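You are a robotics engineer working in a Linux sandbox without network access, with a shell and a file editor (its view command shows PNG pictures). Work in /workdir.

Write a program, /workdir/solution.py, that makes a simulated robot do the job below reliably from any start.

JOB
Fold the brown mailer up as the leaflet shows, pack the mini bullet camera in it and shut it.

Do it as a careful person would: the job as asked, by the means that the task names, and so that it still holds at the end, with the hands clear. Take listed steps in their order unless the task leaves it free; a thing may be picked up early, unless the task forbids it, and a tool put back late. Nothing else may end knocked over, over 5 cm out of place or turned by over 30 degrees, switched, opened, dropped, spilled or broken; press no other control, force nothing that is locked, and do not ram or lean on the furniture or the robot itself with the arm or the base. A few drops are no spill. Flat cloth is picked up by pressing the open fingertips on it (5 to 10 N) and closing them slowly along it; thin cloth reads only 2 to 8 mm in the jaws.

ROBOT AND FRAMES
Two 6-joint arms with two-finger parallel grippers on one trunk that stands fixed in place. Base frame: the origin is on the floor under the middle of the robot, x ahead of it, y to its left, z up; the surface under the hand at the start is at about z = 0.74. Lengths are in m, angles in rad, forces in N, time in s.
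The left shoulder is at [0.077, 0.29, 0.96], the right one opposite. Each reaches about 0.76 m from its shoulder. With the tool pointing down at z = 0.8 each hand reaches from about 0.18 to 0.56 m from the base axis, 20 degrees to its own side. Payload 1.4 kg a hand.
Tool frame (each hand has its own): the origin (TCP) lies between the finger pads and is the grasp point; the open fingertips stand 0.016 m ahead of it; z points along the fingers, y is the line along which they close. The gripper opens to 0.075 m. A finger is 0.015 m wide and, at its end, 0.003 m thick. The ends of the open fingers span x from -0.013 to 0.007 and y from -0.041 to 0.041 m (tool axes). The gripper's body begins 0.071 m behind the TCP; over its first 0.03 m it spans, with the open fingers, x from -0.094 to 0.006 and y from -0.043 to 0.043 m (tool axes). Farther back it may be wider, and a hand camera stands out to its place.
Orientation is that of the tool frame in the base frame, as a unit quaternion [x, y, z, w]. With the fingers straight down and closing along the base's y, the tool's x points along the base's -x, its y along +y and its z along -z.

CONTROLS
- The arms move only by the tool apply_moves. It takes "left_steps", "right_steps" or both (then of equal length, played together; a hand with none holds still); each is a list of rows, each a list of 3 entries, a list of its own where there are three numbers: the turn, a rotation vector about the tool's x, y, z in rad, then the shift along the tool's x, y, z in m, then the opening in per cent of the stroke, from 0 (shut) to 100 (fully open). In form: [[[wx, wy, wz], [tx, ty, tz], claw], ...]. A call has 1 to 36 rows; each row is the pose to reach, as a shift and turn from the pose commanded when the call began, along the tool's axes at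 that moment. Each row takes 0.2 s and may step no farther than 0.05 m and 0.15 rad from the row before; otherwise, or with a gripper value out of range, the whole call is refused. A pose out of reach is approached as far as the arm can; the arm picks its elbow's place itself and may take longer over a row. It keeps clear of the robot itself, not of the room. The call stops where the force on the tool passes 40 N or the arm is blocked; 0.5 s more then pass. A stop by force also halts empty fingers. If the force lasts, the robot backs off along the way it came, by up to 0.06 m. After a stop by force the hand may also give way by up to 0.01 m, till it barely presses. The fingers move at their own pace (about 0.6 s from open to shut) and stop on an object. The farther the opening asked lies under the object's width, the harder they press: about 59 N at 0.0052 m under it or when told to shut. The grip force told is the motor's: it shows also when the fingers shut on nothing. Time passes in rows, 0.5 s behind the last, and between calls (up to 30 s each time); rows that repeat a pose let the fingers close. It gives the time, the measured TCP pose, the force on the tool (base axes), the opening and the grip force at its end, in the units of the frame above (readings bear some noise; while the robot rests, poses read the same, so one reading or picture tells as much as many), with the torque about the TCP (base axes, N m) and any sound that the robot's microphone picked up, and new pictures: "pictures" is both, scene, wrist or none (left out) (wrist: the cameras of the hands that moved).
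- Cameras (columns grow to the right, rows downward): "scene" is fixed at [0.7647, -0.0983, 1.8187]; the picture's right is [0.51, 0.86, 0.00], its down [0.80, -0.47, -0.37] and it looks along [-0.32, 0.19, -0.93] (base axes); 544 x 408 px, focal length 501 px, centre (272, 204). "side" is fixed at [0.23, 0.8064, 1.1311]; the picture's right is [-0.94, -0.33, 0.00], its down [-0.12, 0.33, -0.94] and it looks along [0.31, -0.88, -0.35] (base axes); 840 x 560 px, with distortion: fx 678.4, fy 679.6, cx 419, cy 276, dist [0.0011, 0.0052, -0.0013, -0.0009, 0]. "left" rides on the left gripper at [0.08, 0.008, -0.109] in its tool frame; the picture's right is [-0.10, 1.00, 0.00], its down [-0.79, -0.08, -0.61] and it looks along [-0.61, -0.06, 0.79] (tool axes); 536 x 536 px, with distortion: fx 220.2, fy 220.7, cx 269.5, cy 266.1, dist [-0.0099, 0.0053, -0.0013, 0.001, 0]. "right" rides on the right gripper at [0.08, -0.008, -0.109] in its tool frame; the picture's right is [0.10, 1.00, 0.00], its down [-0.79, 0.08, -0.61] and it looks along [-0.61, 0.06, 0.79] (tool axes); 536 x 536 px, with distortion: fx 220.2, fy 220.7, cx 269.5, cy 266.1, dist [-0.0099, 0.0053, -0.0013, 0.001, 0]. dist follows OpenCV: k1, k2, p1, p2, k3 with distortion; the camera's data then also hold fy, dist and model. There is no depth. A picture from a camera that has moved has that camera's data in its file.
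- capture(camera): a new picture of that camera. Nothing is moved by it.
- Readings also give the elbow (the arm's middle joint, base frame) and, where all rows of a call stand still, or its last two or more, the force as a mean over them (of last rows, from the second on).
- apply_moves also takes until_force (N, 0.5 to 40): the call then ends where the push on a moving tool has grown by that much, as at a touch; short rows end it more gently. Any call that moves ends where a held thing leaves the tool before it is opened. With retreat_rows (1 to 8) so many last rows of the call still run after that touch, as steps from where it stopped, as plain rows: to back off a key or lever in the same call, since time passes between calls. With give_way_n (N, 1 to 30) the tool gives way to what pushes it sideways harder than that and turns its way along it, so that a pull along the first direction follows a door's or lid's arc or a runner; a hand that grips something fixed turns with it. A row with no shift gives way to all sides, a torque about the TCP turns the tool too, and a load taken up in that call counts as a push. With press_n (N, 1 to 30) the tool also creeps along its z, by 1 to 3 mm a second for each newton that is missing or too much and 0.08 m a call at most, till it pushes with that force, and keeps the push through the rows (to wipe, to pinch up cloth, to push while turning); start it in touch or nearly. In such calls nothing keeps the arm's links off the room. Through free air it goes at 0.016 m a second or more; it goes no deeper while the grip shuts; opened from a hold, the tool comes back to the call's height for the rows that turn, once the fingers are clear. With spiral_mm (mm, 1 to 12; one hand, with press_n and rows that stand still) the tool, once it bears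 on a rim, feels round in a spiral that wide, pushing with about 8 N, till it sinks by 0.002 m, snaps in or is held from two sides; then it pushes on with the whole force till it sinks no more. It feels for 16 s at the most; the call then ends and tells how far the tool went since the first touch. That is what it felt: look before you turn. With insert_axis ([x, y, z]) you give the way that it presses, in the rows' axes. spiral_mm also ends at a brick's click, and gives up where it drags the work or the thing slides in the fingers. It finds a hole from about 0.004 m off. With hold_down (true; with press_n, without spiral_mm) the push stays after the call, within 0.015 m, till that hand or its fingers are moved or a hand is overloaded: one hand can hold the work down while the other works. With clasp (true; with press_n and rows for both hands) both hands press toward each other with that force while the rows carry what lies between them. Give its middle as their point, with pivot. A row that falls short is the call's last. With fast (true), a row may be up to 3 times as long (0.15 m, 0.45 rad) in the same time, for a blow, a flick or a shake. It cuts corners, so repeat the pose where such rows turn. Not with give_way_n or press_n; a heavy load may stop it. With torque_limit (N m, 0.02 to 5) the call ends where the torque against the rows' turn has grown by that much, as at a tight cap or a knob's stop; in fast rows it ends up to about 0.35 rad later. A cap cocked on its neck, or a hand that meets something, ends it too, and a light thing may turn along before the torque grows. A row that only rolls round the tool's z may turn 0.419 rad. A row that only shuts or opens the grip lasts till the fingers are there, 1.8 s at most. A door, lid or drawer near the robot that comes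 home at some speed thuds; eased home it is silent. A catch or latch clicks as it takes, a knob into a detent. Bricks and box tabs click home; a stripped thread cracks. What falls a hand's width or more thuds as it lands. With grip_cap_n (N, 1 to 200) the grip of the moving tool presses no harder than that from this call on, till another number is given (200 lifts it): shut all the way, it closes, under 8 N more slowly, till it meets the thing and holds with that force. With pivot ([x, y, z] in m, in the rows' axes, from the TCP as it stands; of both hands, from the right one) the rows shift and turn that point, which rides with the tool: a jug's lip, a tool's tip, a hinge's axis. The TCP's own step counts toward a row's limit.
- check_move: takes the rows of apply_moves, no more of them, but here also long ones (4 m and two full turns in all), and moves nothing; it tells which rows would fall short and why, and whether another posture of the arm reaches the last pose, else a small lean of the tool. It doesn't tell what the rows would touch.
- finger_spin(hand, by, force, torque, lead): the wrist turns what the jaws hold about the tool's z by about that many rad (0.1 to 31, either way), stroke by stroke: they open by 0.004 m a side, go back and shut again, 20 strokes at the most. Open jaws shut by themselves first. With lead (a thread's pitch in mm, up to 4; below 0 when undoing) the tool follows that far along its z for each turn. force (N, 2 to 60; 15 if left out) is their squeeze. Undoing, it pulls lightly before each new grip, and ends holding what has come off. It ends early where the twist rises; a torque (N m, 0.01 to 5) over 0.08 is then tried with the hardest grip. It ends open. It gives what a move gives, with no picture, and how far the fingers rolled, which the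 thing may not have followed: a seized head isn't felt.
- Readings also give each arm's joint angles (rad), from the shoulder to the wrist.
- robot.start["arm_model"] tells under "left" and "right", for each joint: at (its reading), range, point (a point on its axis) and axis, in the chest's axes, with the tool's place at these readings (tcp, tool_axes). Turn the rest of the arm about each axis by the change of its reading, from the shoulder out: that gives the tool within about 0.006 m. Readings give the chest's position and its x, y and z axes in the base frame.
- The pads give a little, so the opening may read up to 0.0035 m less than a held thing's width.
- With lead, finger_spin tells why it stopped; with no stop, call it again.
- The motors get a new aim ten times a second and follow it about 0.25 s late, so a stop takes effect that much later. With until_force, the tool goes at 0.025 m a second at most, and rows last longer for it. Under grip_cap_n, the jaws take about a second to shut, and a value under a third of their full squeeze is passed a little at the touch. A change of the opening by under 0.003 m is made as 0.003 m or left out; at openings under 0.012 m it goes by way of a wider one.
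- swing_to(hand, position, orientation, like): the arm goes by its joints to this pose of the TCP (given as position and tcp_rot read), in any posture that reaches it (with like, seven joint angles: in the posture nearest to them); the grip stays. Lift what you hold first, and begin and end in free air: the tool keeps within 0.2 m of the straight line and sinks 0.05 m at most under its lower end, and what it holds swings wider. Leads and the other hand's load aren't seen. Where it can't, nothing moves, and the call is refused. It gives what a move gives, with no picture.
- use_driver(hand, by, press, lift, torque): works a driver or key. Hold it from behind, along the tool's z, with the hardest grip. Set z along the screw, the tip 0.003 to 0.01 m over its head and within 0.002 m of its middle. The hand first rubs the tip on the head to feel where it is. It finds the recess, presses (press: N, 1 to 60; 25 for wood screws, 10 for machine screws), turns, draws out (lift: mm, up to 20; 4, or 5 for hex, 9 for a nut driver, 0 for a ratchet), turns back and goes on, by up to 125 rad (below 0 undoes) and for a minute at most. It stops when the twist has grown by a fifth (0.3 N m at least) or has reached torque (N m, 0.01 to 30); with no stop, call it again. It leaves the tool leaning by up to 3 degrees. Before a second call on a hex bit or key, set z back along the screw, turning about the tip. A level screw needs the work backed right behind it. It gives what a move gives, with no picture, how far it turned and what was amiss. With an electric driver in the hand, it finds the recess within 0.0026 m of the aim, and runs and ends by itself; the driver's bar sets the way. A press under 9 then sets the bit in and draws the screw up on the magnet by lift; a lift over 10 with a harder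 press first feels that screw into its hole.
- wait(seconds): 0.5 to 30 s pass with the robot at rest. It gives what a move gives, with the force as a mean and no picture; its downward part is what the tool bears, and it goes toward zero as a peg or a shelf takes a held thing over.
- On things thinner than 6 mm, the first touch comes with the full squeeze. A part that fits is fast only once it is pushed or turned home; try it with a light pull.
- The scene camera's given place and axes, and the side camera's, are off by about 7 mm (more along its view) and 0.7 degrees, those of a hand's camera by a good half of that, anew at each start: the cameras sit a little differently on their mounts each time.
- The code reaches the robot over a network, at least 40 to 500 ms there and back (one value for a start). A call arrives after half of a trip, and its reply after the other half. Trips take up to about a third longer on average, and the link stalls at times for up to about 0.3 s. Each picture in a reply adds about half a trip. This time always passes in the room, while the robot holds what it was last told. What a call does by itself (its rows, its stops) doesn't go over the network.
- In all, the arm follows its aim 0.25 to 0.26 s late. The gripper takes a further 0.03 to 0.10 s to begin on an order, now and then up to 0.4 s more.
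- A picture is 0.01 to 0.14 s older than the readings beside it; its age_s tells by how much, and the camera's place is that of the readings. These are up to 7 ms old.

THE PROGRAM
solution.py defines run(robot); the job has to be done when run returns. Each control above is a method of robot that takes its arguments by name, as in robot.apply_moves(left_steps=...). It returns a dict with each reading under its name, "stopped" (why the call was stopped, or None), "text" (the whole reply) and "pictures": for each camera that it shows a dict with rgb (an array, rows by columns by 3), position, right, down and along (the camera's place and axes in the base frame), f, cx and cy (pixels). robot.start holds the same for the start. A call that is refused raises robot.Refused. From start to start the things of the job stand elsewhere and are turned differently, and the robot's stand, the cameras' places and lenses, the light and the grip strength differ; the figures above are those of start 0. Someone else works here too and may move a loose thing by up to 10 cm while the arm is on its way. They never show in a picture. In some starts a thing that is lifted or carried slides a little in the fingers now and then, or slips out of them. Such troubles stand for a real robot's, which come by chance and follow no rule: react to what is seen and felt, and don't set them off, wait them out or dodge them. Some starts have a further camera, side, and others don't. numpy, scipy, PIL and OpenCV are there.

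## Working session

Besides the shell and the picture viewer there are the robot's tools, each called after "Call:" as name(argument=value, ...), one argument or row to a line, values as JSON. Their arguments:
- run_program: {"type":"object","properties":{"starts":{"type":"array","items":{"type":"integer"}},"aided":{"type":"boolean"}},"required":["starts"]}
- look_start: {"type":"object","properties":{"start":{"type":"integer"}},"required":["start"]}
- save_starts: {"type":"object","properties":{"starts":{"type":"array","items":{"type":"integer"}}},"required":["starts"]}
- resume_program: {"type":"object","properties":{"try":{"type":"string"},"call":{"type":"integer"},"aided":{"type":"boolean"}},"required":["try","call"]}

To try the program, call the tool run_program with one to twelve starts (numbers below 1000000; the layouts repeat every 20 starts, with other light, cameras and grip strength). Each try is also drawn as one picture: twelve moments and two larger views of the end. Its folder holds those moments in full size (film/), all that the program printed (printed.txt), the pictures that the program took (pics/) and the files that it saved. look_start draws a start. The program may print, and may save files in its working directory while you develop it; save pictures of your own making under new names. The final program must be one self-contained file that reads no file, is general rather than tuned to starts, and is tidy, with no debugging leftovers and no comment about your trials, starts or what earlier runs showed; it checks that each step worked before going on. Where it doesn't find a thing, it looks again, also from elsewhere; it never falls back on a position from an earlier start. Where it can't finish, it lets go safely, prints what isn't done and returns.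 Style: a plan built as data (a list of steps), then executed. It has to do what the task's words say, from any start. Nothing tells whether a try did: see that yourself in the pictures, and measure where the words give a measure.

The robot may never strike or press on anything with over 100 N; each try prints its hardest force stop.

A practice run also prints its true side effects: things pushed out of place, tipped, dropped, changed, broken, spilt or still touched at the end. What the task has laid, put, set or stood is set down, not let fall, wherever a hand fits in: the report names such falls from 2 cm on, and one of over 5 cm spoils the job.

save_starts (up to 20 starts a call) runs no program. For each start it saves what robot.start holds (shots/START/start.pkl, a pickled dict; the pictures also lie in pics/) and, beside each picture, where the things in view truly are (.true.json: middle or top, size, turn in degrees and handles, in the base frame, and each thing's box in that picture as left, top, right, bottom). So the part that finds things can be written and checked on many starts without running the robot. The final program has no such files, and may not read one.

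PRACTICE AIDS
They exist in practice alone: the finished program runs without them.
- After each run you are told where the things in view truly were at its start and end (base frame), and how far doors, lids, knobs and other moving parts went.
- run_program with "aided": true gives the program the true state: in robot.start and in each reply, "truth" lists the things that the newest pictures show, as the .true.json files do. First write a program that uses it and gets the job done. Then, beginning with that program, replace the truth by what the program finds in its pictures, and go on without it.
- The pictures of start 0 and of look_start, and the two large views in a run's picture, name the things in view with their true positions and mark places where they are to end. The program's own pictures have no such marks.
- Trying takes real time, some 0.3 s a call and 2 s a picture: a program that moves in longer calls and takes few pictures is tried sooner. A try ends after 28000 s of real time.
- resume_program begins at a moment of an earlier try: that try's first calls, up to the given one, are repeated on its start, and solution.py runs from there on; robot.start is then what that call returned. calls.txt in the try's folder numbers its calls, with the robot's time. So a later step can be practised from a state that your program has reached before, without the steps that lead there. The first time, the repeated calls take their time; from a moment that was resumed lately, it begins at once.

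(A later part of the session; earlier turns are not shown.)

```bash
cd /workdir && cat src/b_sight.py
```

```text
# ---------------------------------------------------------------- seeing

CREASES = list(PANELS)[1:]
ITEM = np.array([42.0, 92.0, 42.0])     # the bullet camera, lying along its y
BROWNER = 0.29          # log(red / blue) of the card over that of the table
FINGER_END = np.array([5.0, 2.2, 15.0])     # what a hand's camera sees of a shut fingertip
UNKNOWNS = {'mailer': (100, 100, 30), **dict.fromkeys(CREASES, (0.5,)),
            **{f'{side} joints': (1, 1, 2, 3, 2, 2) for side in SIDES},
            **dict.fromkeys(SIDES, (2.5, 2.5, 5.5, 0.3, 0.3, 0.3)), **dict.fromkeys(('scene', 'side'), (5, 5, 11, 0.5, 0.5, 0.5))}
SLOTS = {name: slice(end - len(doubts), end) for (name, doubts), end in zip(UNKNOWNS.items(), np.cumsum([*map(len, UNKNOWNS.values())]))}


def lineage(name):
    return [name] + lineage(PANELS[name].parent) if name else []


def unit(vectors):
    return vectors / np.linalg.norm(vectors, axis=-1, keepdims=True)


class Slabs:
    """The panels as convex solids on the flat blank, with points along their edges."""

    def __init__(self, spacing=6.0):
        planes, edges = [], []
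        up = np.array([0.0, 0.0, 1.0])
        for number, panel in enumerate(PANELS.values()):
            corners = np.c_[panel.outline, np.zeros(len(panel.outline))]
            own = [(*up, -CARD), (*-up, 0)]
            for first, last in zip(corners, np.roll(corners, -1, axis=0)):
                along, count = unit(last - first), round(np.linalg.norm(last - first) / spacing)
                outward = np.cross(along, up)
                outward *= np.sign(outward @ (first - corners.mean(axis=0)))
                own.append((*outward, -outward @ first))
                for part, (height, face) in product((np.arange(count) + 0.5) / max(count, 1), ((CARD, up), (0, -up))):
                    point = first + part * (last - first) + height * up
                    if point[0] > -111 or abs(point[1]) > 13:       # not in the thumb notch
                        edges.append((number, point, along, outward, face))
            planes.append(own + own[:1] * (10 - len(own)))
        self.planes = np.array(planes)
        self.panel, self.points, self.along, self.outward, self.face = map(np.array, zip(*edges))

    def first_hit(self, frames, eye, points):
        """Where the rays from the eye through these points first meet card, in parts of the way to each point."""
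        planes = (self.planes @ np.linalg.inv(frames)).astype(np.float32)
        height = (planes @ np.r_[eye, 1]).astype(np.float32)[..., None]
        slope = planes[..., :3] @ (points - eye).T.astype(np.float32) + 1e-9
        crossing = -height / slope
        enter, leave = np.where(slope < 0, crossing, 0).max(axis=1), np.where(slope > 0, crossing, np.inf).min(axis=1)
        return np.where(enter < leave, enter, np.inf).min(axis=0)


SLABS = Slabs()
MOVED_BY = np.array([[name not in CREASES or name in lineage(panel) for name, doubts in UNKNOWNS.items() for _ in doubts] for panel in PANELS])


class Belief:
    """What is known of the mailer, the joints' offsets and the cameras' seats, with its covariance."""

    def __init__(self, values=None, covariance=None):
        doubts = np.concatenate(list(UNKNOWNS.values()))
        self.values = np.zeros(len(doubts)) if values is None else values.copy()
        self.covariance = np.diag(doubts ** 2) if covariance is None else covariance.copy()

    def __getitem__(self, name):
        return self.values[SLOTS[name]]

    def changed(self, name, value):
        other = Belief(self.values, self.covariance)
        other.values[SLOTS[name]] = value
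        return other

    def loosen(self, name, doubt):
        self.covariance[SLOTS[name], SLOTS[name]] += np.eye(len(self[name])) * np.square(doubt)

    def doubt(self, name):
        return np.sqrt(np.diag(self.covariance)[SLOTS[name]])

    @property
    def mailer(self):
        x, y, yaw = self['mailer']
        return Mailer(shift(x, y, TABLE_Z) @ turn(z=yaw), {'floor': 0.0, **{name: self[name][0] for name in CREASES}})

    def arm_joints(self, side, reading):
        return backward(side, read_tool(reading, side)) + np.radians(self[f'{side} joints'])


def spin(point, axis):
    """The twist of one degree about a line."""
    return np.radians(np.r_[axis, np.cross(point, axis)])


@dataclass
class Edges:
    """Points on the edges that a camera should see."""
    panel: np.ndarray
    points: np.ndarray
    pixels: np.ndarray
    normals: np.ndarray     # in the picture, away from the panel
    outer: np.ndarray       # True where no card lies behind


class View:
    def __init__(self, name, reading):
        picture = reading['pictures'][name]
        self.name, self.reading = name, reading
        self.focal = np.array([picture['f'], picture.get('fy', picture['f'])])
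        self.centre = np.array([picture['cx'], picture['cy']])
        self.said = rigid(np.multiply(picture['position'], 1000), np.c_[picture['right'], picture['down'], picture['along']])
        matrix = np.vstack([np.c_[np.diag(self.focal), self.centre], (0, 0, 1)])
        rgb = cv2.undistort(picture['rgb'], matrix, np.array(picture.get('dist', np.zeros(5)), float))
        rgb = cv2.GaussianBlur(rgb.astype(np.float32), (0, 0), 0.7) + 8
        self.light = np.log(rgb.mean(axis=2))
        self.brown = np.log(rgb[..., 0] / rgb[..., 2])
        self.light -= np.percentile(self.light, 85)
        self.brown = (self.brown - np.percentile(self.brown[self.light > -0.25], 15)) / BROWNER
        dark = (self.light < -0.65) & (cv2.blur(self.brown, (3, 3)) < 0.35)
        self.blind = cv2.dilate(cv2.morphologyEx(dark.astype(np.uint8), cv2.MORPH_OPEN, np.ones((4, 4))), np.ones((7, 7))).astype(np.float32)
        self.blind[:4] = self.blind[-4:] = self.blind[:, :4] = self.blind[:, -4:] = 1

    def frame(self, belief):
        seat = self.said @ shift(*belief[self.name][:3]) @ turn(*belief[self.name][3:])
        if self.name not in SIDES:
            return seat
        return chain(self.name, belief.arm_joints(self.name, self.reading))[0] @ inverse(read_tool(self.reading, self.name)) @ seat

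    def project(self, frame, points):
        own = place(inverse(frame), points)
        return own[..., :2] / np.maximum(own[..., 2:], 1) * self.focal + self.centre

    @staticmethod
    def sample(layer, pixels, outside=0.0):
        flat = pixels.reshape(len(pixels), -1, 2).astype(np.float32)
        return cv2.remap(layer, flat, None, cv2.INTER_LINEAR, borderValue=outside).reshape(pixels.shape[:-1])

    def behind_arms(self, belief, eye, points):
        hands = {side: Aim(chain(side, belief.arm_joints(side, self.reading))[0], self.reading[f'{side}_width'] * 1000) for side in SIDES}
        arms = np.vstack([balls(side, hand, True) for side, hand in hands.items() if side != self.name])
        toward, rays = arms[:, :3] - eye, unit(points - eye)
        depth = rays @ toward.T
        near = (toward ** 2).sum(axis=1) - depth ** 2 < arms[:, 3] ** 2
        return np.any(near & (depth > 0) & (depth < np.linalg.norm(points - eye, axis=1)[:, None]), axis=1)

    def edges(self, belief):
        frame, mailer = self.frame(belief), belief.mailer
        eye, frames = frame[:3, 3], np.array([mailer.carried(name) for name in PANELS])
        axes = frames[SLABS.panel, :3, :3]
        points, along, outward, face = (np.einsum('nij,nj->ni', axes, part) for part in (SLABS.points, SLABS.along, SLABS.outward, SLABS.face))
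        points += frames[SLABS.panel, :3, 3]
        sight, pixels = unit(points - eye), self.project(frame, points)
        rim = ((outward * sight).sum(axis=1) * (face * sight).sum(axis=1) < 0) & (self.sample(self.blind, pixels, 1) < 0.5)
        rim &= (np.abs((along * sight).sum(axis=1)) < 0.95) & ~self.behind_arms(belief, eye, points)
        panel, points, pixels, along, sight, away = (part[rim] for part in (SLABS.panel, points, pixels, along, sight, outward + face))
        across = unit(np.cross(along, sight))
        across *= np.sign((across * away).sum(axis=1))[:, None]
        beyond = (SLABS.first_hit(frames, eye, points + 2.5 * across) - 1) * np.linalg.norm(points - eye, axis=1)
        normals = unit(self.project(frame, points + along) - pixels)[:, ::-1] * (1, -1)
        normals *= np.sign((normals * (self.project(frame, points + across) - pixels)).sum(axis=1))[:, None]
        return Edges(*(part[beyond > 9] for part in (panel, points, pixels, normals, np.isinf(beyond))))

    def contrasts(self, edges, reach):
        """How much the picture looks like each edge (0 to 1), every half pixel across it."""
        steps = np.arange(-2 * reach - 3, 2 * reach + 4) / 2
        tangents = edges.normals[:, ::-1] * (1, -1)
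        grid = edges.pixels[:, None, None] + steps[:, None, None] * edges.normals[:, None, None] + np.array([[-1.5], [0], [1.5]]) * tangents[:, None, None]
        brown, light, blind = (self.sample(layer, grid).mean(axis=2) for layer in (self.brown, self.light, self.blind))
        strength = np.where(edges.outer[:, None], (brown[:, :-6] - brown[:, 6:]) / 0.5, np.abs(light[:, :-6] - light[:, 6:]) / 0.16)
        return steps[3:-3], np.tanh(np.maximum(strength, 0)) * (blind[:, 3:-3] < 0.5)

    def twists(self, belief):
        """How each unknown moves the card as seen from this camera."""
        mailer, frame = belief.mailer, self.frame(belief)
        twists = np.zeros((len(belief.values), 6))
        twists[SLOTS['mailer']] = [(0, 0, 0, 1, 0, 0), (0, 0, 0, 0, 1, 0), spin(mailer.frame[:3, 3], (0, 0, 1))]
        for name in CREASES:
            crease = mailer.crease(name)
            twists[SLOTS[name]] = spin(crease[:3, 3], -crease[:3, 1])
        twists[SLOTS[self.name]] = [(0, 0, 0, *-axis) for axis in frame[:3, :3].T] + [spin(frame[:3, 3], -axis) for axis in frame[:3, :3].T]
        if self.name in SIDES:
            _, points, axes = chain(self.name, belief.arm_joints(self.name, self.reading))
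            twists[SLOTS[f'{self.name} joints']] = [spin(point, -axis) for point, axis in zip(points, axes)]
        return twists

    def slopes(self, belief, points, normals):
        """How far points move along their normals in the picture, for each unknown; and the pixels to a mm there."""
        frame = self.frame(belief)
        own = place(inverse(frame), points)
        scaled = normals * self.focal / own[:, 2:]
        gradient = np.c_[scaled, -(scaled * own[:, :2]).sum(axis=1) / own[:, 2]] @ frame[:3, :3].T
        return np.c_[np.cross(points, gradient), gradient] @ self.twists(belief).T, self.focal[0] / own[:, 2]

    def matches(self, belief, reach):
        """The edges that are found near where they should be: slopes and misses in units of their noise, and weights."""
        edges = self.edges(belief)
        if not len(edges.points):
            return np.zeros((0, len(belief.values))), np.zeros(0), np.zeros(0)
        slopes, scale = self.slopes(belief, edges.points, edges.normals)
        width = 1.5 + reach * scale[:, None]
        steps, contrast = self.contrasts(edges, int(min(width.max(), 50)) + 1)
        peaks = np.pad((contrast[:, 1:-1] >= contrast[:, :-2]) & (contrast[:, 1:-1] > contrast[:, 2:]), ((0, 0), (1, 1)))
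        merit = contrast * peaks * np.maximum(1 - (steps / width) ** 2, 0)
        best, rows = merit.argmax(axis=1), np.arange(len(merit))
        found = merit[rows, best] > 0.3
        noise = np.hypot(0.5, scale * np.hypot(0.6, reach / 5))
        weights = np.where(edges.outer, 0.25, 0.1) * np.minimum(scale * 2, 1) * contrast[rows, best]
        return (slopes * MOVED_BY[edges.panel] / noise[:, None])[found], (steps[best] / noise)[found], weights[found]

    def marks(self, belief, slack=1.5):
        """For each edge point that should show, how well it does (-0.5 to 0.5)."""
        edges = self.edges(belief)
        if not len(edges.points):
            return edges, np.zeros(0)
        width = 1 + slack * self.focal[0] / place(inverse(self.frame(belief)), edges.points)[:, 2:]
        steps, contrast = self.contrasts(edges, int(min(width.max(), 20)) + 1)
        return edges, (contrast * (np.abs(steps) <= width)).max(axis=1) - 0.5


def refine(prior, belief, views, reaches=(10, 6, 4, 2.5, 2.5)):
    """Fits the belief to the pictures, looking for each edge within so many mm, round by round."""
    known = np.linalg.inv(prior.covariance)
    for reach in reaches:
        slopes, misses, weights = (np.concatenate(part) for part in zip(*(view.matches(belief, reach) for view in views)))
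        step = np.zeros(len(known))
        for _ in range(6):
            weighted = slopes.T * (weights / (1 + ((misses - slopes @ step) / 1.5) ** 2))
            information = known + weighted @ slopes
            step = np.linalg.solve(information, weighted @ misses + known @ (prior.values - belief.values))
        belief = Belief(belief.values + step, np.linalg.inv(information))
    return belief


def agreement(belief, views, slack=1.5):
    """The sum of all marks, and the part of the outline that shows where it should."""
    seen = [view.marks(belief, slack) for view in views]
    outline = np.concatenate([marks[edges.outer] for edges, marks in seen])
    return sum(marks.sum() for _, marks in seen), (outline > 0).sum() / (len(outline) + 10)


def scan(belief, views, name, expected, doubt):
    """Tries a crease at every angle that it may have."""
    def merit(angle):
        return agreement(belief.changed(name, angle), views, 3)[0] - 2 * np.log1p(((angle - expected) / doubt) ** 2)

    return belief.changed(name, max([belief[name][0], *np.arange(max(expected - 6 * doubt, -12), min(expected + 4 * doubt, 135), 6)], key=merit))


def search(belief, views, span, turning):
    """Tries the mailer all over the table, within `span` of where it was, for brown inside its outline and none outside."""
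    mailer = belief.mailer
    frames = np.array([mailer.carried(name) for name in PANELS])
    grid = np.array([*product(np.arange(-150, 310, 20.0), np.arange(-250, 251, 20.0), [CARD / 2])])
    inside = np.vstack([place(frame, grid[np.all(grid @ planes[:, :3].T + planes[:, 3] < 0, axis=1)]) for frame, planes in zip(frames, SLABS.planes)])
    ground = place(mailer.frame, grid)
    ground = ground[np.linalg.norm(ground[:, None, :2] - inside[:, :2], axis=2).min(axis=1) < 55]
    steps = np.arange(-span, span + 1, max(span / 16, 5))
    shifts, yaws = np.array([*product(steps, steps, [0])]), np.arange(-turning, turning + 1, 5)
    merit = np.zeros((len(yaws), len(shifts)))
    for view in views:
        frame = view.frame(belief)
        outside = ground[np.isinf(SLABS.first_hit(frames, frame[:3, 3], ground))]
        points, signs = np.vstack([inside, outside]), np.r_[np.ones(len(inside)), -np.ones(len(outside))]
        card = cv2.GaussianBlur(np.clip(view.brown - 0.55, -0.4, 0.4) * (1 - view.blind), (0, 0), 1.5)
        for row, yaw in zip(merit, yaws):
            turned = place(mailer.frame @ turn(z=yaw) @ inverse(mailer.frame), points)
            row += view.sample(card, view.project(frame, turned + shifts[:, None])) @ signs
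    yaw, best = np.unravel_index(merit.argmax(), merit.shape)
    return belief.changed('mailer', belief['mailer'] + (*shifts[best, :2], yaws[yaw]))


def seat_camera(belief, view):
    """Learns how a hand's camera sits from where it sees the open fingertips."""
    tool = chain(view.name, belief.arm_joints(view.name, view.reading))[0]
    tips = place(tool, [(FINGER_END + (0, view.reading[f'{view.name}_width'] * 500, 0)) * (1, s, 1) for s in (-1, 1)])
    misses, zoom, half = [], 4, 18
    for pixel in view.project(view.frame(belief), tips):
        patch = np.exp(view.sample(view.light, pixel - half + np.mgrid[:2 * half * zoom, :2 * half * zoom].T / zoom))
        dark, bright = np.percentile(patch, (6, 60))
        count, blobs = cv2.connectedComponents((patch < (dark + bright) / 2).astype(np.uint8))
        rows, columns = np.nonzero(blobs == 1 + np.bincount(blobs[-1], minlength=max(count, 2))[1:].argmax())
        if bright < 1.6 * dark or not len(rows) or rows.min() < zoom:
            raise Trouble(f'the {view.name} fingertips do not stand out')
        end = rows < rows.min() + 2 * zoom
        misses += [columns[end].mean() / zoom - half, rows[end].mean() / zoom - half]
    slopes = np.zeros((4, len(belief.values)))
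    slopes[:, SLOTS[view.name]] = view.slopes(belief, np.repeat(tips, 2, axis=0), np.tile(np.eye(2), (2, 1)))[0][:, SLOTS[view.name]]
    gain = belief.covariance @ slopes.T @ np.linalg.inv(slopes @ belief.covariance @ slopes.T + 0.5 ** 2 * np.eye(4))
    return Belief(belief.values + gain @ misses, belief.covariance - gain @ slopes @ belief.covariance)


def spot_item(belief, view, middle, span):
    """The likeliest frame for the bullet camera within `span` of a place, and how clearly it stands out (about 1 in full light).

    Its white top is less brown than what lies beside it, all the way round.
    """
    cell, frame = 3, view.frame(belief)
    steps = np.arange(-span - 66, span + 67, cell)
    grid = np.stack([*np.meshgrid(steps, steps), np.zeros((len(steps),) * 2)], axis=-1)
    layer = np.clip(view.brown, np.interp(cv2.blur(view.light, (5, 5)), (-1.3, -0.8), (0.1, -0.6)), 0.7).astype(np.float32)
    best = (-1.0, None)
    for yaw in range(0, 180, 4):
        points = place(shift(*middle, TABLE_Z + ITEM[2] - 4) @ turn(z=yaw), grid)
        brown = view.sample(layer, view.project(frame, points))

        def patches(size, centres):
            return np.array([np.roll(cv2.blur(brown, size), (-y // cell, -x // cell), (0, 1)) for x, y in centres])

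        inside = np.vstack([patches((3, 13), product((-12, 12), (-21, 21))), patches((9, 3), [(0, -39), (0, 39)])])
        outside = np.vstack([patches((3, 13), product((-24, 24), (-21, 21))), patches((9, 3), [(0, -54), (0, 54)])])
        marks = (outside - inside) / (np.abs(outside - inside) + 0.12)
        merit = (marks.mean(axis=0) + marks.min(axis=0) - inside.mean(axis=0)) / 2 - inside.std(axis=0)
        merit[(np.linalg.norm(grid, axis=2) > span) | (points[..., 0] > 640)] = -1
        peak = np.unravel_index(merit.argmax(), merit.shape)
        if merit[peak] > best[0] and not view.behind_arms(belief, frame[:3, 3], points[peak][None])[0]:
            best = merit[peak], shift(*points[peak][:2], TABLE_Z) @ turn(z=yaw)
    return best[::-1]


def fit(prior, start, views, bent, reaches):
    """Refines a belief; creases that were bent, or whose edges do not show, are tried at other angles too."""
    belief = refine(prior, start, views, reaches)
    seen = [view.marks(belief) for view in views]
    panels, marks = np.concatenate([edges.panel for edges, _ in seen]), np.concatenate([marks for _, marks in seen])
    odd = [name for number, name in enumerate(PANELS) if number and marks[panels == number].sum() < -2]
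    prior = Belief(prior.values, prior.covariance)
    for name in CREASES:
        if name in odd and name not in bent:
            prior.loosen(name, 8)
        if name in odd or name in bent:
            belief = scan(belief, views, name, prior[name][0], prior.doubt(name)[0])
    return refine(prior, belief, views, (5, 3.5, 2.5, 2.5))


class Eyes:
    """Keeps the belief up to date."""

    def __init__(self, arms):
        self.arms = arms
        self.belief = Belief().changed('mailer', (340, 150, 0))
        self.fixed = [name for name in ('scene', 'side') if name in arms.robot.start['pictures']]
        self.views = {}

    def take(self, names):
        self.views = {name: View(name, {**self.arms.reading, **self.arms.robot.capture(camera=name)}) for name in names}
        return list(self.views.values())

    def find_blank(self, name, span, turning):
        """The first sight of the flat blank in a camera, which also tells how that camera is off."""
        views = self.take([name])
        prior = seat_camera(self.belief, views[0]) if name in SIDES else self.belief
        belief = refine(prior, search(prior, views, span, turning), views, (20, 12, 7, 4, 2.5, 2.5))
        if agreement(belief, views)[1] < 0.7:
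            raise Trouble(f'the {name} camera does not show the blank')
        self.belief = belief

    def expect(self, name, value, doubt):
        self.belief = self.belief.changed(name, value)
        self.belief.loosen(name, doubt)

    def look(self, names, slid, bent):
        """Looks at the mailer, which may have slid by about so many mm, and whose creases in `bent` should now have these angles."""
        views = self.take(names)
        self.belief.loosen('mailer', (slid, slid, slid / 2))
        for name in CREASES:
            self.expect(name, bent.get(name, self.belief[name]), 15 if name in bent else 1.5)
        for side in SIDES:
            self.belief.loosen(f'{side} joints', (0.15, 0.15, 0.2, 0.4, 0.4, 0.4))
        prior = self.belief
        belief = fit(prior, prior, views, bent, (6 + slid, 4 + slid / 2, 4))
        if agreement(belief, views)[1] < 0.82:
            prior.loosen('mailer', (100, 100, 30))
            others = [fit(prior, search(prior, views, span, turning), views, bent, (12, 7, 4)) for span, turning in ((40, 15), (130, 35))]
            belief = max([belief] + others, key=lambda other: agreement(other, views)[0])
        if agreement(belief, views)[1] < 0.6:
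            raise Trouble('the mailer is not seen clearly')
        self.belief = belief

    def item(self, middle, span, least):
        """The bullet camera in the latest pictures, or None."""
        found = [spot_item(self.belief, view, middle, span) for view in self.views.values() if view.name != 'side']
        frame, merit = max(found, key=lambda pair: pair[1])
        return frame if merit > least else None
```

```bash
cd /workdir && cat src/d_steps.py
```

```text
# ---------------------------------------------------------------- the hands' ways

FINGER = 3.0        # the thickness of a fingertip
FREE_AHEAD = 550.0  # the leaflet stands beyond this
BLADE = np.vstack([np.linspace((tip, y, 16), (root, 2 * y, -71), 40) for tip, root in [(5, 6), (-9, -60)] for y in (-FINGER, FINGER)])


def stance(lean=0.0, tilt=0.0, roll=90.0, azimuth=0.0):
    """The hand leans toward the azimuth and tilts to the right of it; with a roll of +-90 its jaws close along the azimuth."""
    return turn(z=azimuth) @ turn(y=lean) @ turn(x=tilt) @ turn(z=roll)


def steps_between(first, last, step):
    return np.linspace(first, last, int(np.ceil(abs(last - first) / step)) + 1)


def pinch_ways(mailer, name, along, flip, lean, dip, tilt=0.0, press=31.0):
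    """Bends a flap up with one hand: one fingertip stands behind the crease, the other takes the edge, and the hand rolls."""
    crease, length, angle = mailer.crease(name), PANELS[name].length, mailer.angles[name]
    inset = min(STROKE - 7 - length * cos(angle), 28)
    level = -dip if length * sin(angle) < 6 else 2

    def pinch(roll, width, push=0.0, lift=0.0):
        return aim(crease, (-inset, along, CARD / 2 + lift), stance(-roll, tilt, 90 * flip), width, flip, (0, 0, -push))

    depth = length * sin(angle - max(level, -2)) - inset * sin(level)
    rolling = []
    for roll in steps_between(level, lean, 0.6):
        slope = np.degrees(np.arcsin(min((depth + inset * sin(roll)) / length, 0.8)))
        rolling.append(pinch(roll, length * cos(slope) + inset * cos(roll), press - max(roll, 0) / 8).opened(0))
    return {'above': [pinch(level, STROKE, lift=20 + length * sin(angle))],
            'land': [pinch(level, STROKE, press)],
            'shut': rolling[:1], 'roll': rolling[1:], 'unroll': [pinch(lean / 2, STROKE, 14)],
            'leave': [pinch(0, STROKE, 4), pinch(0, STROKE, lift=length + 10)]}


@dataclass
class Grip:
    """How a hand holds a panel by its edge: where its fingertips are, and how it is tilted in the panel's plane."""
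    side: str
    panel: str
    out: float
    along: float = 0.0
    tilt: float = 0.0
    flip: int = 1

    def on(self, mailer, width=0.0, press=0.0, moment=np.zeros(3)):
        face = mailer.face(self.panel)
        return aim(face, (self.out, self.along, 0), stance(90, self.tilt, 90 * self.flip), width,
                   force=face[2, :3] * -press, moment=moment @ face[:3, :3])


def bearing(state, name, out, along, attitude, push=0.0, width=0.0, finger=0):
    """A finger bears on a flap's outer face, its tip behind the point (out, along); `attitude` is in the mailer's frame."""
    face = state.face(name)
    point = place(inverse(state.frame) @ face, (out, along, 0))
    tool = aim(state.frame, point, attitude, width, finger).tool
    blade = place(inverse(face) @ tool, BLADE * (1, 0.5 if finger else 1, 1) + (0, finger * (width + FINGER) / 2, 0))
    low, high = PANELS[name].bounds
    over = np.all((blade[:, :2] > low) & (blade[:, :2] < high), axis=1)
    tool = shift(*-face[:3, 2] * (blade[over, 2].max() + CARD / 2)) @ tool
    tool = shift(z=max(0, TABLE_Z + 6 - place(tool, TIP)[2])) @ tool
    force = face[:3, 2] * push
    return Aim(tool, width, force, np.cross(tool[:3, :3] @ (TIP + (0, finger * width / 2, 0)), force))


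def floor_ways(mailer, side, u=15.0, v=45.0, tilt=30.0, lean=0.0, press=25.0):
    """The shut fingers press the floor down, from the hand's own side."""
    s = SIDES[side]

    def at(push=0.0):
        return aim(mailer.frame, (u, s * v, CARD), stance(lean, -s * tilt, -90 * s), force=(0, 0, -push))

    return {'above': [at().moved(z=70).drawn_back(20)], 'land': [at(press)], 'leave': [at(), at().moved(z=70).drawn_back(30)]}


def middle_ways(mailer, side):
    return floor_ways(mailer, side, 14, 8, 34, press=28)


def raise_ways(mailer, station, final, angle, tilt, flip):
    """Raises the back wall by its left ear: the mailer slides to its station, then the ear straightens as the wall comes over."""
    name = 'left back ear'
    grip = Grip('left', name, 27, -4, tilt, flip)

    def at(wall, part=1.0):
        state = mailer.toward(station, part).folded({'back wall': wall, name: np.interp(wall, (36, 92), (angle, 0))})
        return grip.on(state, press=wall / 15, moment=-state.crease('back wall')[:3, 1] * 1.5 * mailer.spring('back wall', wall))

    sliding = [at(np.interp(part, (0, 1), (mailer.angles['back wall'], 36)), part) for part in np.linspace(0, 1, 7)]
    upright = mailer.toward(station, 1).folded({'back wall': 77, name: 16})
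    easing = [grip.on(upright.folded({'back wall': wall, name: (118 - wall) / 3}), press=wall / 30) for wall in (118, 104, 90, 78)]
    easing += [grip.on(upright.toward(final, part)) for part in (0.5, 1)]
    reach, opened = Aim(sliding[0].tool, 64), Aim(easing[-1].tool, 30)
    return {'above': [reach.moved(z=50)], 'reach': [reach], 'shut': sliding[:1], 'slide': sliding[1:],
            'rise': [at(wall) for wall in steps_between(42, 104, 6)], 'over': [at(wall) for wall in steps_between(110, 130, 7)],
            'ease': easing, 'open': [opened], 'leave': [opened.drawn_back(45), opened.drawn_back(45).moved(-90, 50, 15)]}


def front_wall_ways(mailer, side, along=42, tilt=37):
    """Pushes the lifted front wall up and over, and presses it down so far that it stays upright."""
    name, s = 'front wall', SIDES[side]

    def at(angle, push=True):
        attitude = stance(np.interp(angle, (30, 70, 130), (-27, -12, -5)), -s * tilt, -90 * s)
        state = mailer.folded({name: angle})
        goal = bearing(state, name, np.interp(angle, (25, 60), (47, 44)), -s * along, attitude)
        force = state.face(name)[:3, 2] * max(mailer.spring(name, angle), 0) / 46 - (0, 0, np.interp(angle, (130, 158), (0, 14)))
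        return goal.pushing((force - outward * np.interp(angle, (30, 55), (2.5, 0))) * push)

    outward = mailer.crease(name)[:3, 0]
    first, last = at(mailer.angles[name]), at(88, False).moved(*14 * outward)
    return {'above': [first.moved(*12 * outward + (0, 0, 40))], 'reach': [first.moved(*12 * outward), first.moved(), first],
            'sweep': [at(angle) for angle in steps_between(mailer.angles[name], 158, 5)[1:]],
            'leave': [at(angle, False) for angle in (145, 130, 115, 100)] + [last, last.moved(z=45)]}


def nudge_ways(mailer, side, angle):
    """Pushes the front wall to an angle near its own, from the inside or from the outside."""
    s = SIDES[side]
    inward = 1 if angle > mailer.angles['front wall'] else -1

    def at(wall, clear=0.0):
        face = mailer.folded({'front wall': wall}).face('front wall')
        u, _, z = place(inverse(mailer.frame) @ face, (52, 0, 0))
        return aim(mailer.frame, (u - inward * (6 + clear), s * 45, z - 10), stance(-8, -s * 22, -90 * s))

    first = at(mailer.angles['front wall'], 14)
    return {'above': [first.moved(z=45)], 'reach': [first], 'sweep': [at(angle).pushing(mailer.frame[:3, 0] * 3 * inward)],
            'leave': [first, first.moved(z=45)]}


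EAR_STANCE = {'back': ((-12, -28, -28), (42, 36, 5), (0, 0, 0)), 'front': ((-12, -5, 0), (30, 34, 30), (90, 90, 90))}


def ear_ways(mailer, side, wall, most=157):
    """Sweeps an ear round to the inner face of its wall, pushing low so that the wall stays where it is."""
    name, s, back = f'{side} {wall} ear', SIDES[side], 1 if wall == 'back' else -1

    def at(angle, push=True):
        force = push * max(mailer.spring(name, angle), 0) / 30
        lean, tilt, roll = (np.interp(angle, (0, 60, 150), keys) for keys in EAR_STANCE[wall])
        height = np.interp(angle, (40, 110), (8 if wall == 'back' else -4, -7))
        return bearing(mailer.folded({name: angle}), name, 36, -s * back * height, stance(lean, -s * tilt, -s * roll), force)

    first, last = at(mailer.angles[name]), at(75, False)
    behind = first.moved(*-15 * mailer.face(name)[:3, 2])
    clear = last.moved(*mailer.frame[:3, 1] * s * 12)
    return {'above': [behind.drawn_back(70)], 'reach': [behind, first],
            'sweep': [at(angle) for angle in steps_between(mailer.angles[name], most, 10)[1:]],
            'leave': [at(angle, False) for angle in (135, 115, 95)] + [clear, clear.drawn_back(60)]}


def tipped(mailer, side, angle):
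    """The mailer, tipped about the edge of its floor on that side."""
    s = SIDES[side]
    return Mailer(mailer.frame @ shift(y=s * 93) @ turn(x=-s * angle) @ shift(y=-s * 93), mailer.angles)


def upright_ways(mailer, side, press=20.0):
    """Takes a folded back ear and presses it down on the floor, which holds the mailer and keeps its back wall upright."""
    name, s = f'{side} back ear', SIDES[side]
    grip = Grip(side, name, 28, -s * 2, s * 48, -s)
    reach = grip.on(mailer, 36)
    walls = steps_between(mailer.angles['back wall'], 91, 8)
    states = [mailer.folded({'back wall': wall, name: ear}) for wall, ear in zip(walls, np.linspace(mailer.angles[name], 86, len(walls)))]
    rising = [grip.on(state, press=push) for state, push in zip(states, np.linspace(3, press, len(walls)))]
    opened = grip.on(states[-1], 30)
    return {"above": [reach.drawn_back(45)], "reach": [reach], "shut": rising[:1], 'rise': rising[1:],
            'tip': [grip.on(tipped(states[-1], side, 9), press=8)], 'level': rising[-1:],
            'ease': [grip.on(states[-1].folded({'back wall': 85}), press=7)],
            'open': [opened], 'leave': [opened.drawn_back(60)]}


def steady_ways(mailer, side, press=10.0, u=-18.0, lean=-43.0, z=26.0):
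    """Takes the mailer by a finished side."""
    s = SIDES[side]

    def at(state, width=0.0, push=0.0):
        return aim(state.frame, (u, s * 90, z), stance(lean, 0, 0), width, force=(0, 0, -push))

    reach = at(mailer, 40)
    above = reach.drawn_back(30).moved(z=35)
    return {'above': [above], 'reach': [reach], 'shut': [at(mailer)], 'rise': [at(mailer, push=press)],
            'tip': [at(tipped(mailer, side, 9), push=press / 2)], 'level': [at(mailer, push=press)], 'ease': [at(mailer, push=press)],
            'open': [at(mailer), reach], 'leave': [above]}


def roll_ways(mailer, side, u=-8.0):
    """Lifts a side by its inner wall and rolls it over the ears; the jaws open round it on the way and squeeze it home."""
    s = SIDES[side]
    names = [f'{side} {part}' for part in ('outer wall', 'wall top', 'inner wall')]
    rest = [mailer.angles[name] for name in names]

    def at(angles, out, lean, tilt, width, push):
        state = mailer.folded(dict(zip(names, np.maximum(angles, rest))))
        return bearing(state, names[2], out, -s * u, stance(-lean, -s * tilt, 0), push, width, -s)

    keys = np.array(ROLL)
    path = [at(key[:3], *key[3:]) for key in keys]
    outward = s * mailer.frame[:3, 1]
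    first = path[0]
    opened = Aim(path[-1].tool, 34)
    return {'above': [first.moved(*40 * outward + (0, 0, 40))], 'reach': [first.moved(*40 * outward), first],
            'sweep': path[1:-4], 'squeeze': path[-4:], 'open': [opened], 'leave': [opened.drawn_back(70)]}


ROLL = [  # the three creases; where the finger bears; lean, tilt, opening; push
    (12, 6, 6, 35, 5, 42, 0, 0), (24, 7, 7, 36, 8, 42, 0, 1), (36, 7, 7, 37, 11, 42, 0, 1), (48, 7, 7, 37, 14, 40, 0, 1),
    (60, 7, 7, 37, 18, 38, 0, 1), (72, 7, 7, 36, 22, 36, 0, 1), (84, 7, 7, 35, 26, 34, 0, 1), (92, 10, 10, 34, 30, 32, 10, 2),
    (92, 28, 12, 35, 32, 32, 35, 2), (92, 46, 12, 36, 32, 30, 56, 2), (92, 64, 12, 37, 32, 28, 58, 2), (91, 82, 12, 38, 32, 24, 56, 2),
    (90, 92, 24, 40, 32, 18, 50, 2), (90, 92, 42, 44, 32, 12, 42, 2), (90, 92, 58, 49, 32, 6, 33, 2),
    (90, 90, 70, 51, 32, 2, 26, 2), (90, 90, 84, 50, 32, 0, 14, 0)]


def seat_ways(mailer, side, press):
    """Presses on a rolled side's inner edge, which drives its tabs into the floor's slots."""
    goal = aim(mailer.frame, (0, SIDES[side] * 85, 63), stance(-36, -5 * SIDES[side], -90 * SIDES[side]), force=(0, 0, -press))
    return {'above': [goal.moved(z=30)], 'land': [goal], 'leave': [goal.moved(), goal.moved(z=30).drawn_back(20)]}


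def item_ways(frame, tilt, flip, lean, opening=70.0, lift=25.0):
    """Takes or leaves the camera, which lies along the frame's y; the hand tilts along it."""
    def at(width, up=0.0):
        attitude = stance(lean, tilt, 90 * flip)
        return aim(frame, place(attitude, (0, 0, -12)) + (0, 0, ITEM[2] / 2 + up), attitude, width)

    return {'above': [at(opening, 150)], 'reach': [at(opening)], 'shut': [at(0)], 'lifted': [at(0, lift)]}


def wing_ways(mailer, side, height=45.0, tilt=67.0, flip=-1):
    """Sweeps a wing round with one finger while the other opens behind the lid, and squeezes it flat."""
    name, s = f'{side} lid wing', SIDES[side]
    lid = mailer.angles['back wall'] + mailer.angles['lid'] - 90

    def at(angle, width, push=True):
        force = push * max(mailer.spring(name, angle), 0) / 33
        giving = np.interp(angle - mailer.angles[name], (0, 15), (0, 12)) * max(cos(angle), 0) * push
        state = mailer.folded({name: angle, 'lid': mailer.angles['lid'] + giving})
        return bearing(state, name, np.interp(angle, (100, 150), (40, 33)), s * (50 - height), stance(-lid, -s * tilt, 90 * s * flip), force, width, s * flip)

    def width(angle):
        return np.interp(angle, (20, 70, 110, 130, 150, 166), (0, 60, 60, 46, 28, 11))

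    first = at(mailer.angles[name], width(mailer.angles[name]))
    behind = first.moved(*-16 * mailer.face(name)[:3, 2])
    last = at(105, 56, False)
    outward = s * 50 * mailer.frame[:3, 1]
    return {'above': [behind.moved(*outward)], 'reach': [behind, first],
            'sweep': [at(angle, width(angle)) for angle in steps_between(mailer.angles[name], 135, 10)[1:]],
            'squeeze': [at(angle, width(angle), False) for angle in (150, 166)],
            'leave': [at(135, 44, False), last, last.moved(*outward)]}


def tuck_ways(mailer, most=110.0, lid=-30.0, along=40.0, tilt=-50.0, flip=1):
    """Takes the tuck flap by its edge and bends it forward while the lid is drawn back."""
    name = 'tuck flap'
    grip = Grip('left', name, 28, along, tilt, flip)

    def at(angle, lean, width=0.0, bend=True):
        state = mailer.folded({name: angle, 'lid': lean})
        return grip.on(state, width, moment=-state.crease(name)[:3, 1] * mailer.spring(name, angle) * bend)

    angles = steps_between(mailer.angles[name], most, 8)
    lids = np.linspace(mailer.angles['lid'], lid, len(angles))
    reach, last = at(angles[0], lids[0], 44, False), at(KEPT * (most - ELASTIC), lid / 4, 40, False)
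    return {'above': [reach.drawn_back(45)], 'reach': [reach], 'shut': [at(angles[0], lids[0])],
            'bend': [at(*pair) for pair in zip(angles, lids)], 'ease': [last.opened(0)], 'open': [last], 'leave': [last.drawn_back(45)]}


def rim_ways(mailer, side, press=20.0, u=8.0, tilt=22.0, lean=-8.0):
    """Holds the mailer down by the top of a side wall, beside the lid's wing."""
    s = SIDES[side]
    goal = aim(mailer.frame, (u, s * 91, 62), stance(lean, -s * tilt, 0), 7, force=(0, -s * press / 8, -press))
    beside = goal.moved(*s * 25 * mailer.frame[:3, 1] + (0, 0, 22))
    return {'above': [beside], 'land': [goal], 'leave': [goal.moved(), beside]}


CLOSE = [  # the lid's and the tuck flap's angles; how far below the ridge the two fingers bear; the hand's tilt
    (8, 68, 37, 20, 36), (18, 76, 37, 21, 30), (28, 82, 37, 22, 22), (35, 90, 37, 24, 14), (39, 102, 37, 28, 6), (42, 114, 37, 32, 0),
    (44, 126, 36, 35, 0), (47, 137, 35, 36, 0), (55, 137, 35, 38, 0), (63, 134, 35, 41, 0), (71, 126, 33, 43, 0)]


def close_ways(mailer, along=30.0, flip=-1, press=8.0):
    """The jaws pinch the ridge between lid and tuck flap and take it down till the flap is inside; the far finger presses the lid home."""
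    def state(lid, tuck):
        return mailer.folded({'lid': lid + 90 - mailer.angles['back wall'], 'tuck flap': tuck})

    def on(state, name, out):
        return place(inverse(mailer.frame) @ state.face(name), (out, along, -CARD / 2))

    def pinch(lid, tuck, near, far, tilt):
        near, far = on(state(lid, tuck), 'tuck flap', near), on(state(lid, tuck), 'lid', PANELS['lid'].length - far)
        du, _, dz = far - near
        spare = np.interp(tuck, (90, 114), (8, 0))
        push = (np.interp(tuck, (85, 110), (0, 2)), 0, -2)
        return aim(mailer.frame, near + (0, 0, 7 * sin(tilt)), stance(-max(atan(dz, du), 0), -tilt, 90 * flip), np.hypot(du, dz) + spare, flip, push)

    def lower(lid, lean, width, push=3.0):
        return aim(mailer.frame, on(state(lid, 90), 'lid', 64), stance(lean, 0, 90 * flip), width, -flip, (0, 0, -push))

    first = pinch(mailer.angles['back wall'] + mailer.angles['lid'] - 90, mailer.angles['tuck flap'], 37, 12, 40)
    return {'above': [first.moved(z=25)], 'reach': [first], 'sweep': [pinch(*key) for key in CLOSE],
            'lower': [lower(75, -20, 46), lower(78, -5, 70), lower(90, -3, 70)],
            'press': [lower(90, -3, 70, press)], 'leave': [lower(90, -3, 70).moved(z=50)]}


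def carry_states(mailer, station, limit=np.inf):
    """The mailer on its way to another place, never farther out than `limit`."""
    distance, angle = gap(mailer.frame, mailer.toward(station, 1).frame)
    states = [mailer.toward(station, part) for part in steps_between(0, 1, 1 / max(distance / 30, angle / 8, 1))]
    return [Mailer(shift(x=min(0, limit - state.corners()[:, 0].max())) @ state.frame, state.angles) for state in states]


def drag_ways(mailer, station, angle, tilt, flip):
    """Takes the lifted left back ear and draws the blank to a station by it, which bends the ear upright."""
    name = 'left back ear'
    grip = Grip('left', name, (4 + 20 * cos(angle)) / sin(angle), 6, tilt, flip)
    taken = mailer.folded({name: max(angle, mailer.angles[name])})
    reach, outward = grip.on(taken, 40), taken.crease(name)[:3, 0] * 35
    states = carry_states(taken, station, max(mailer.corners()[:, 0].max(), FREE_AHEAD))
    bends = np.linspace(taken.angles[name], 98, len(states))
    eased = grip.on(states[-1].folded({name: 62}))
    return {'above': [reach.moved(*outward + (0, 0, 45))], 'reach': [reach.moved(*outward), reach], 'shut': [grip.on(taken, press=1)],
            'carry': [grip.on(state.folded({name: bend}), press=1) for state, bend in zip(states, bends)],
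            'ease': [eased], 'open': [eased.opened(18)], 'leave': [eased.opened(18).drawn_back(70)]}
```

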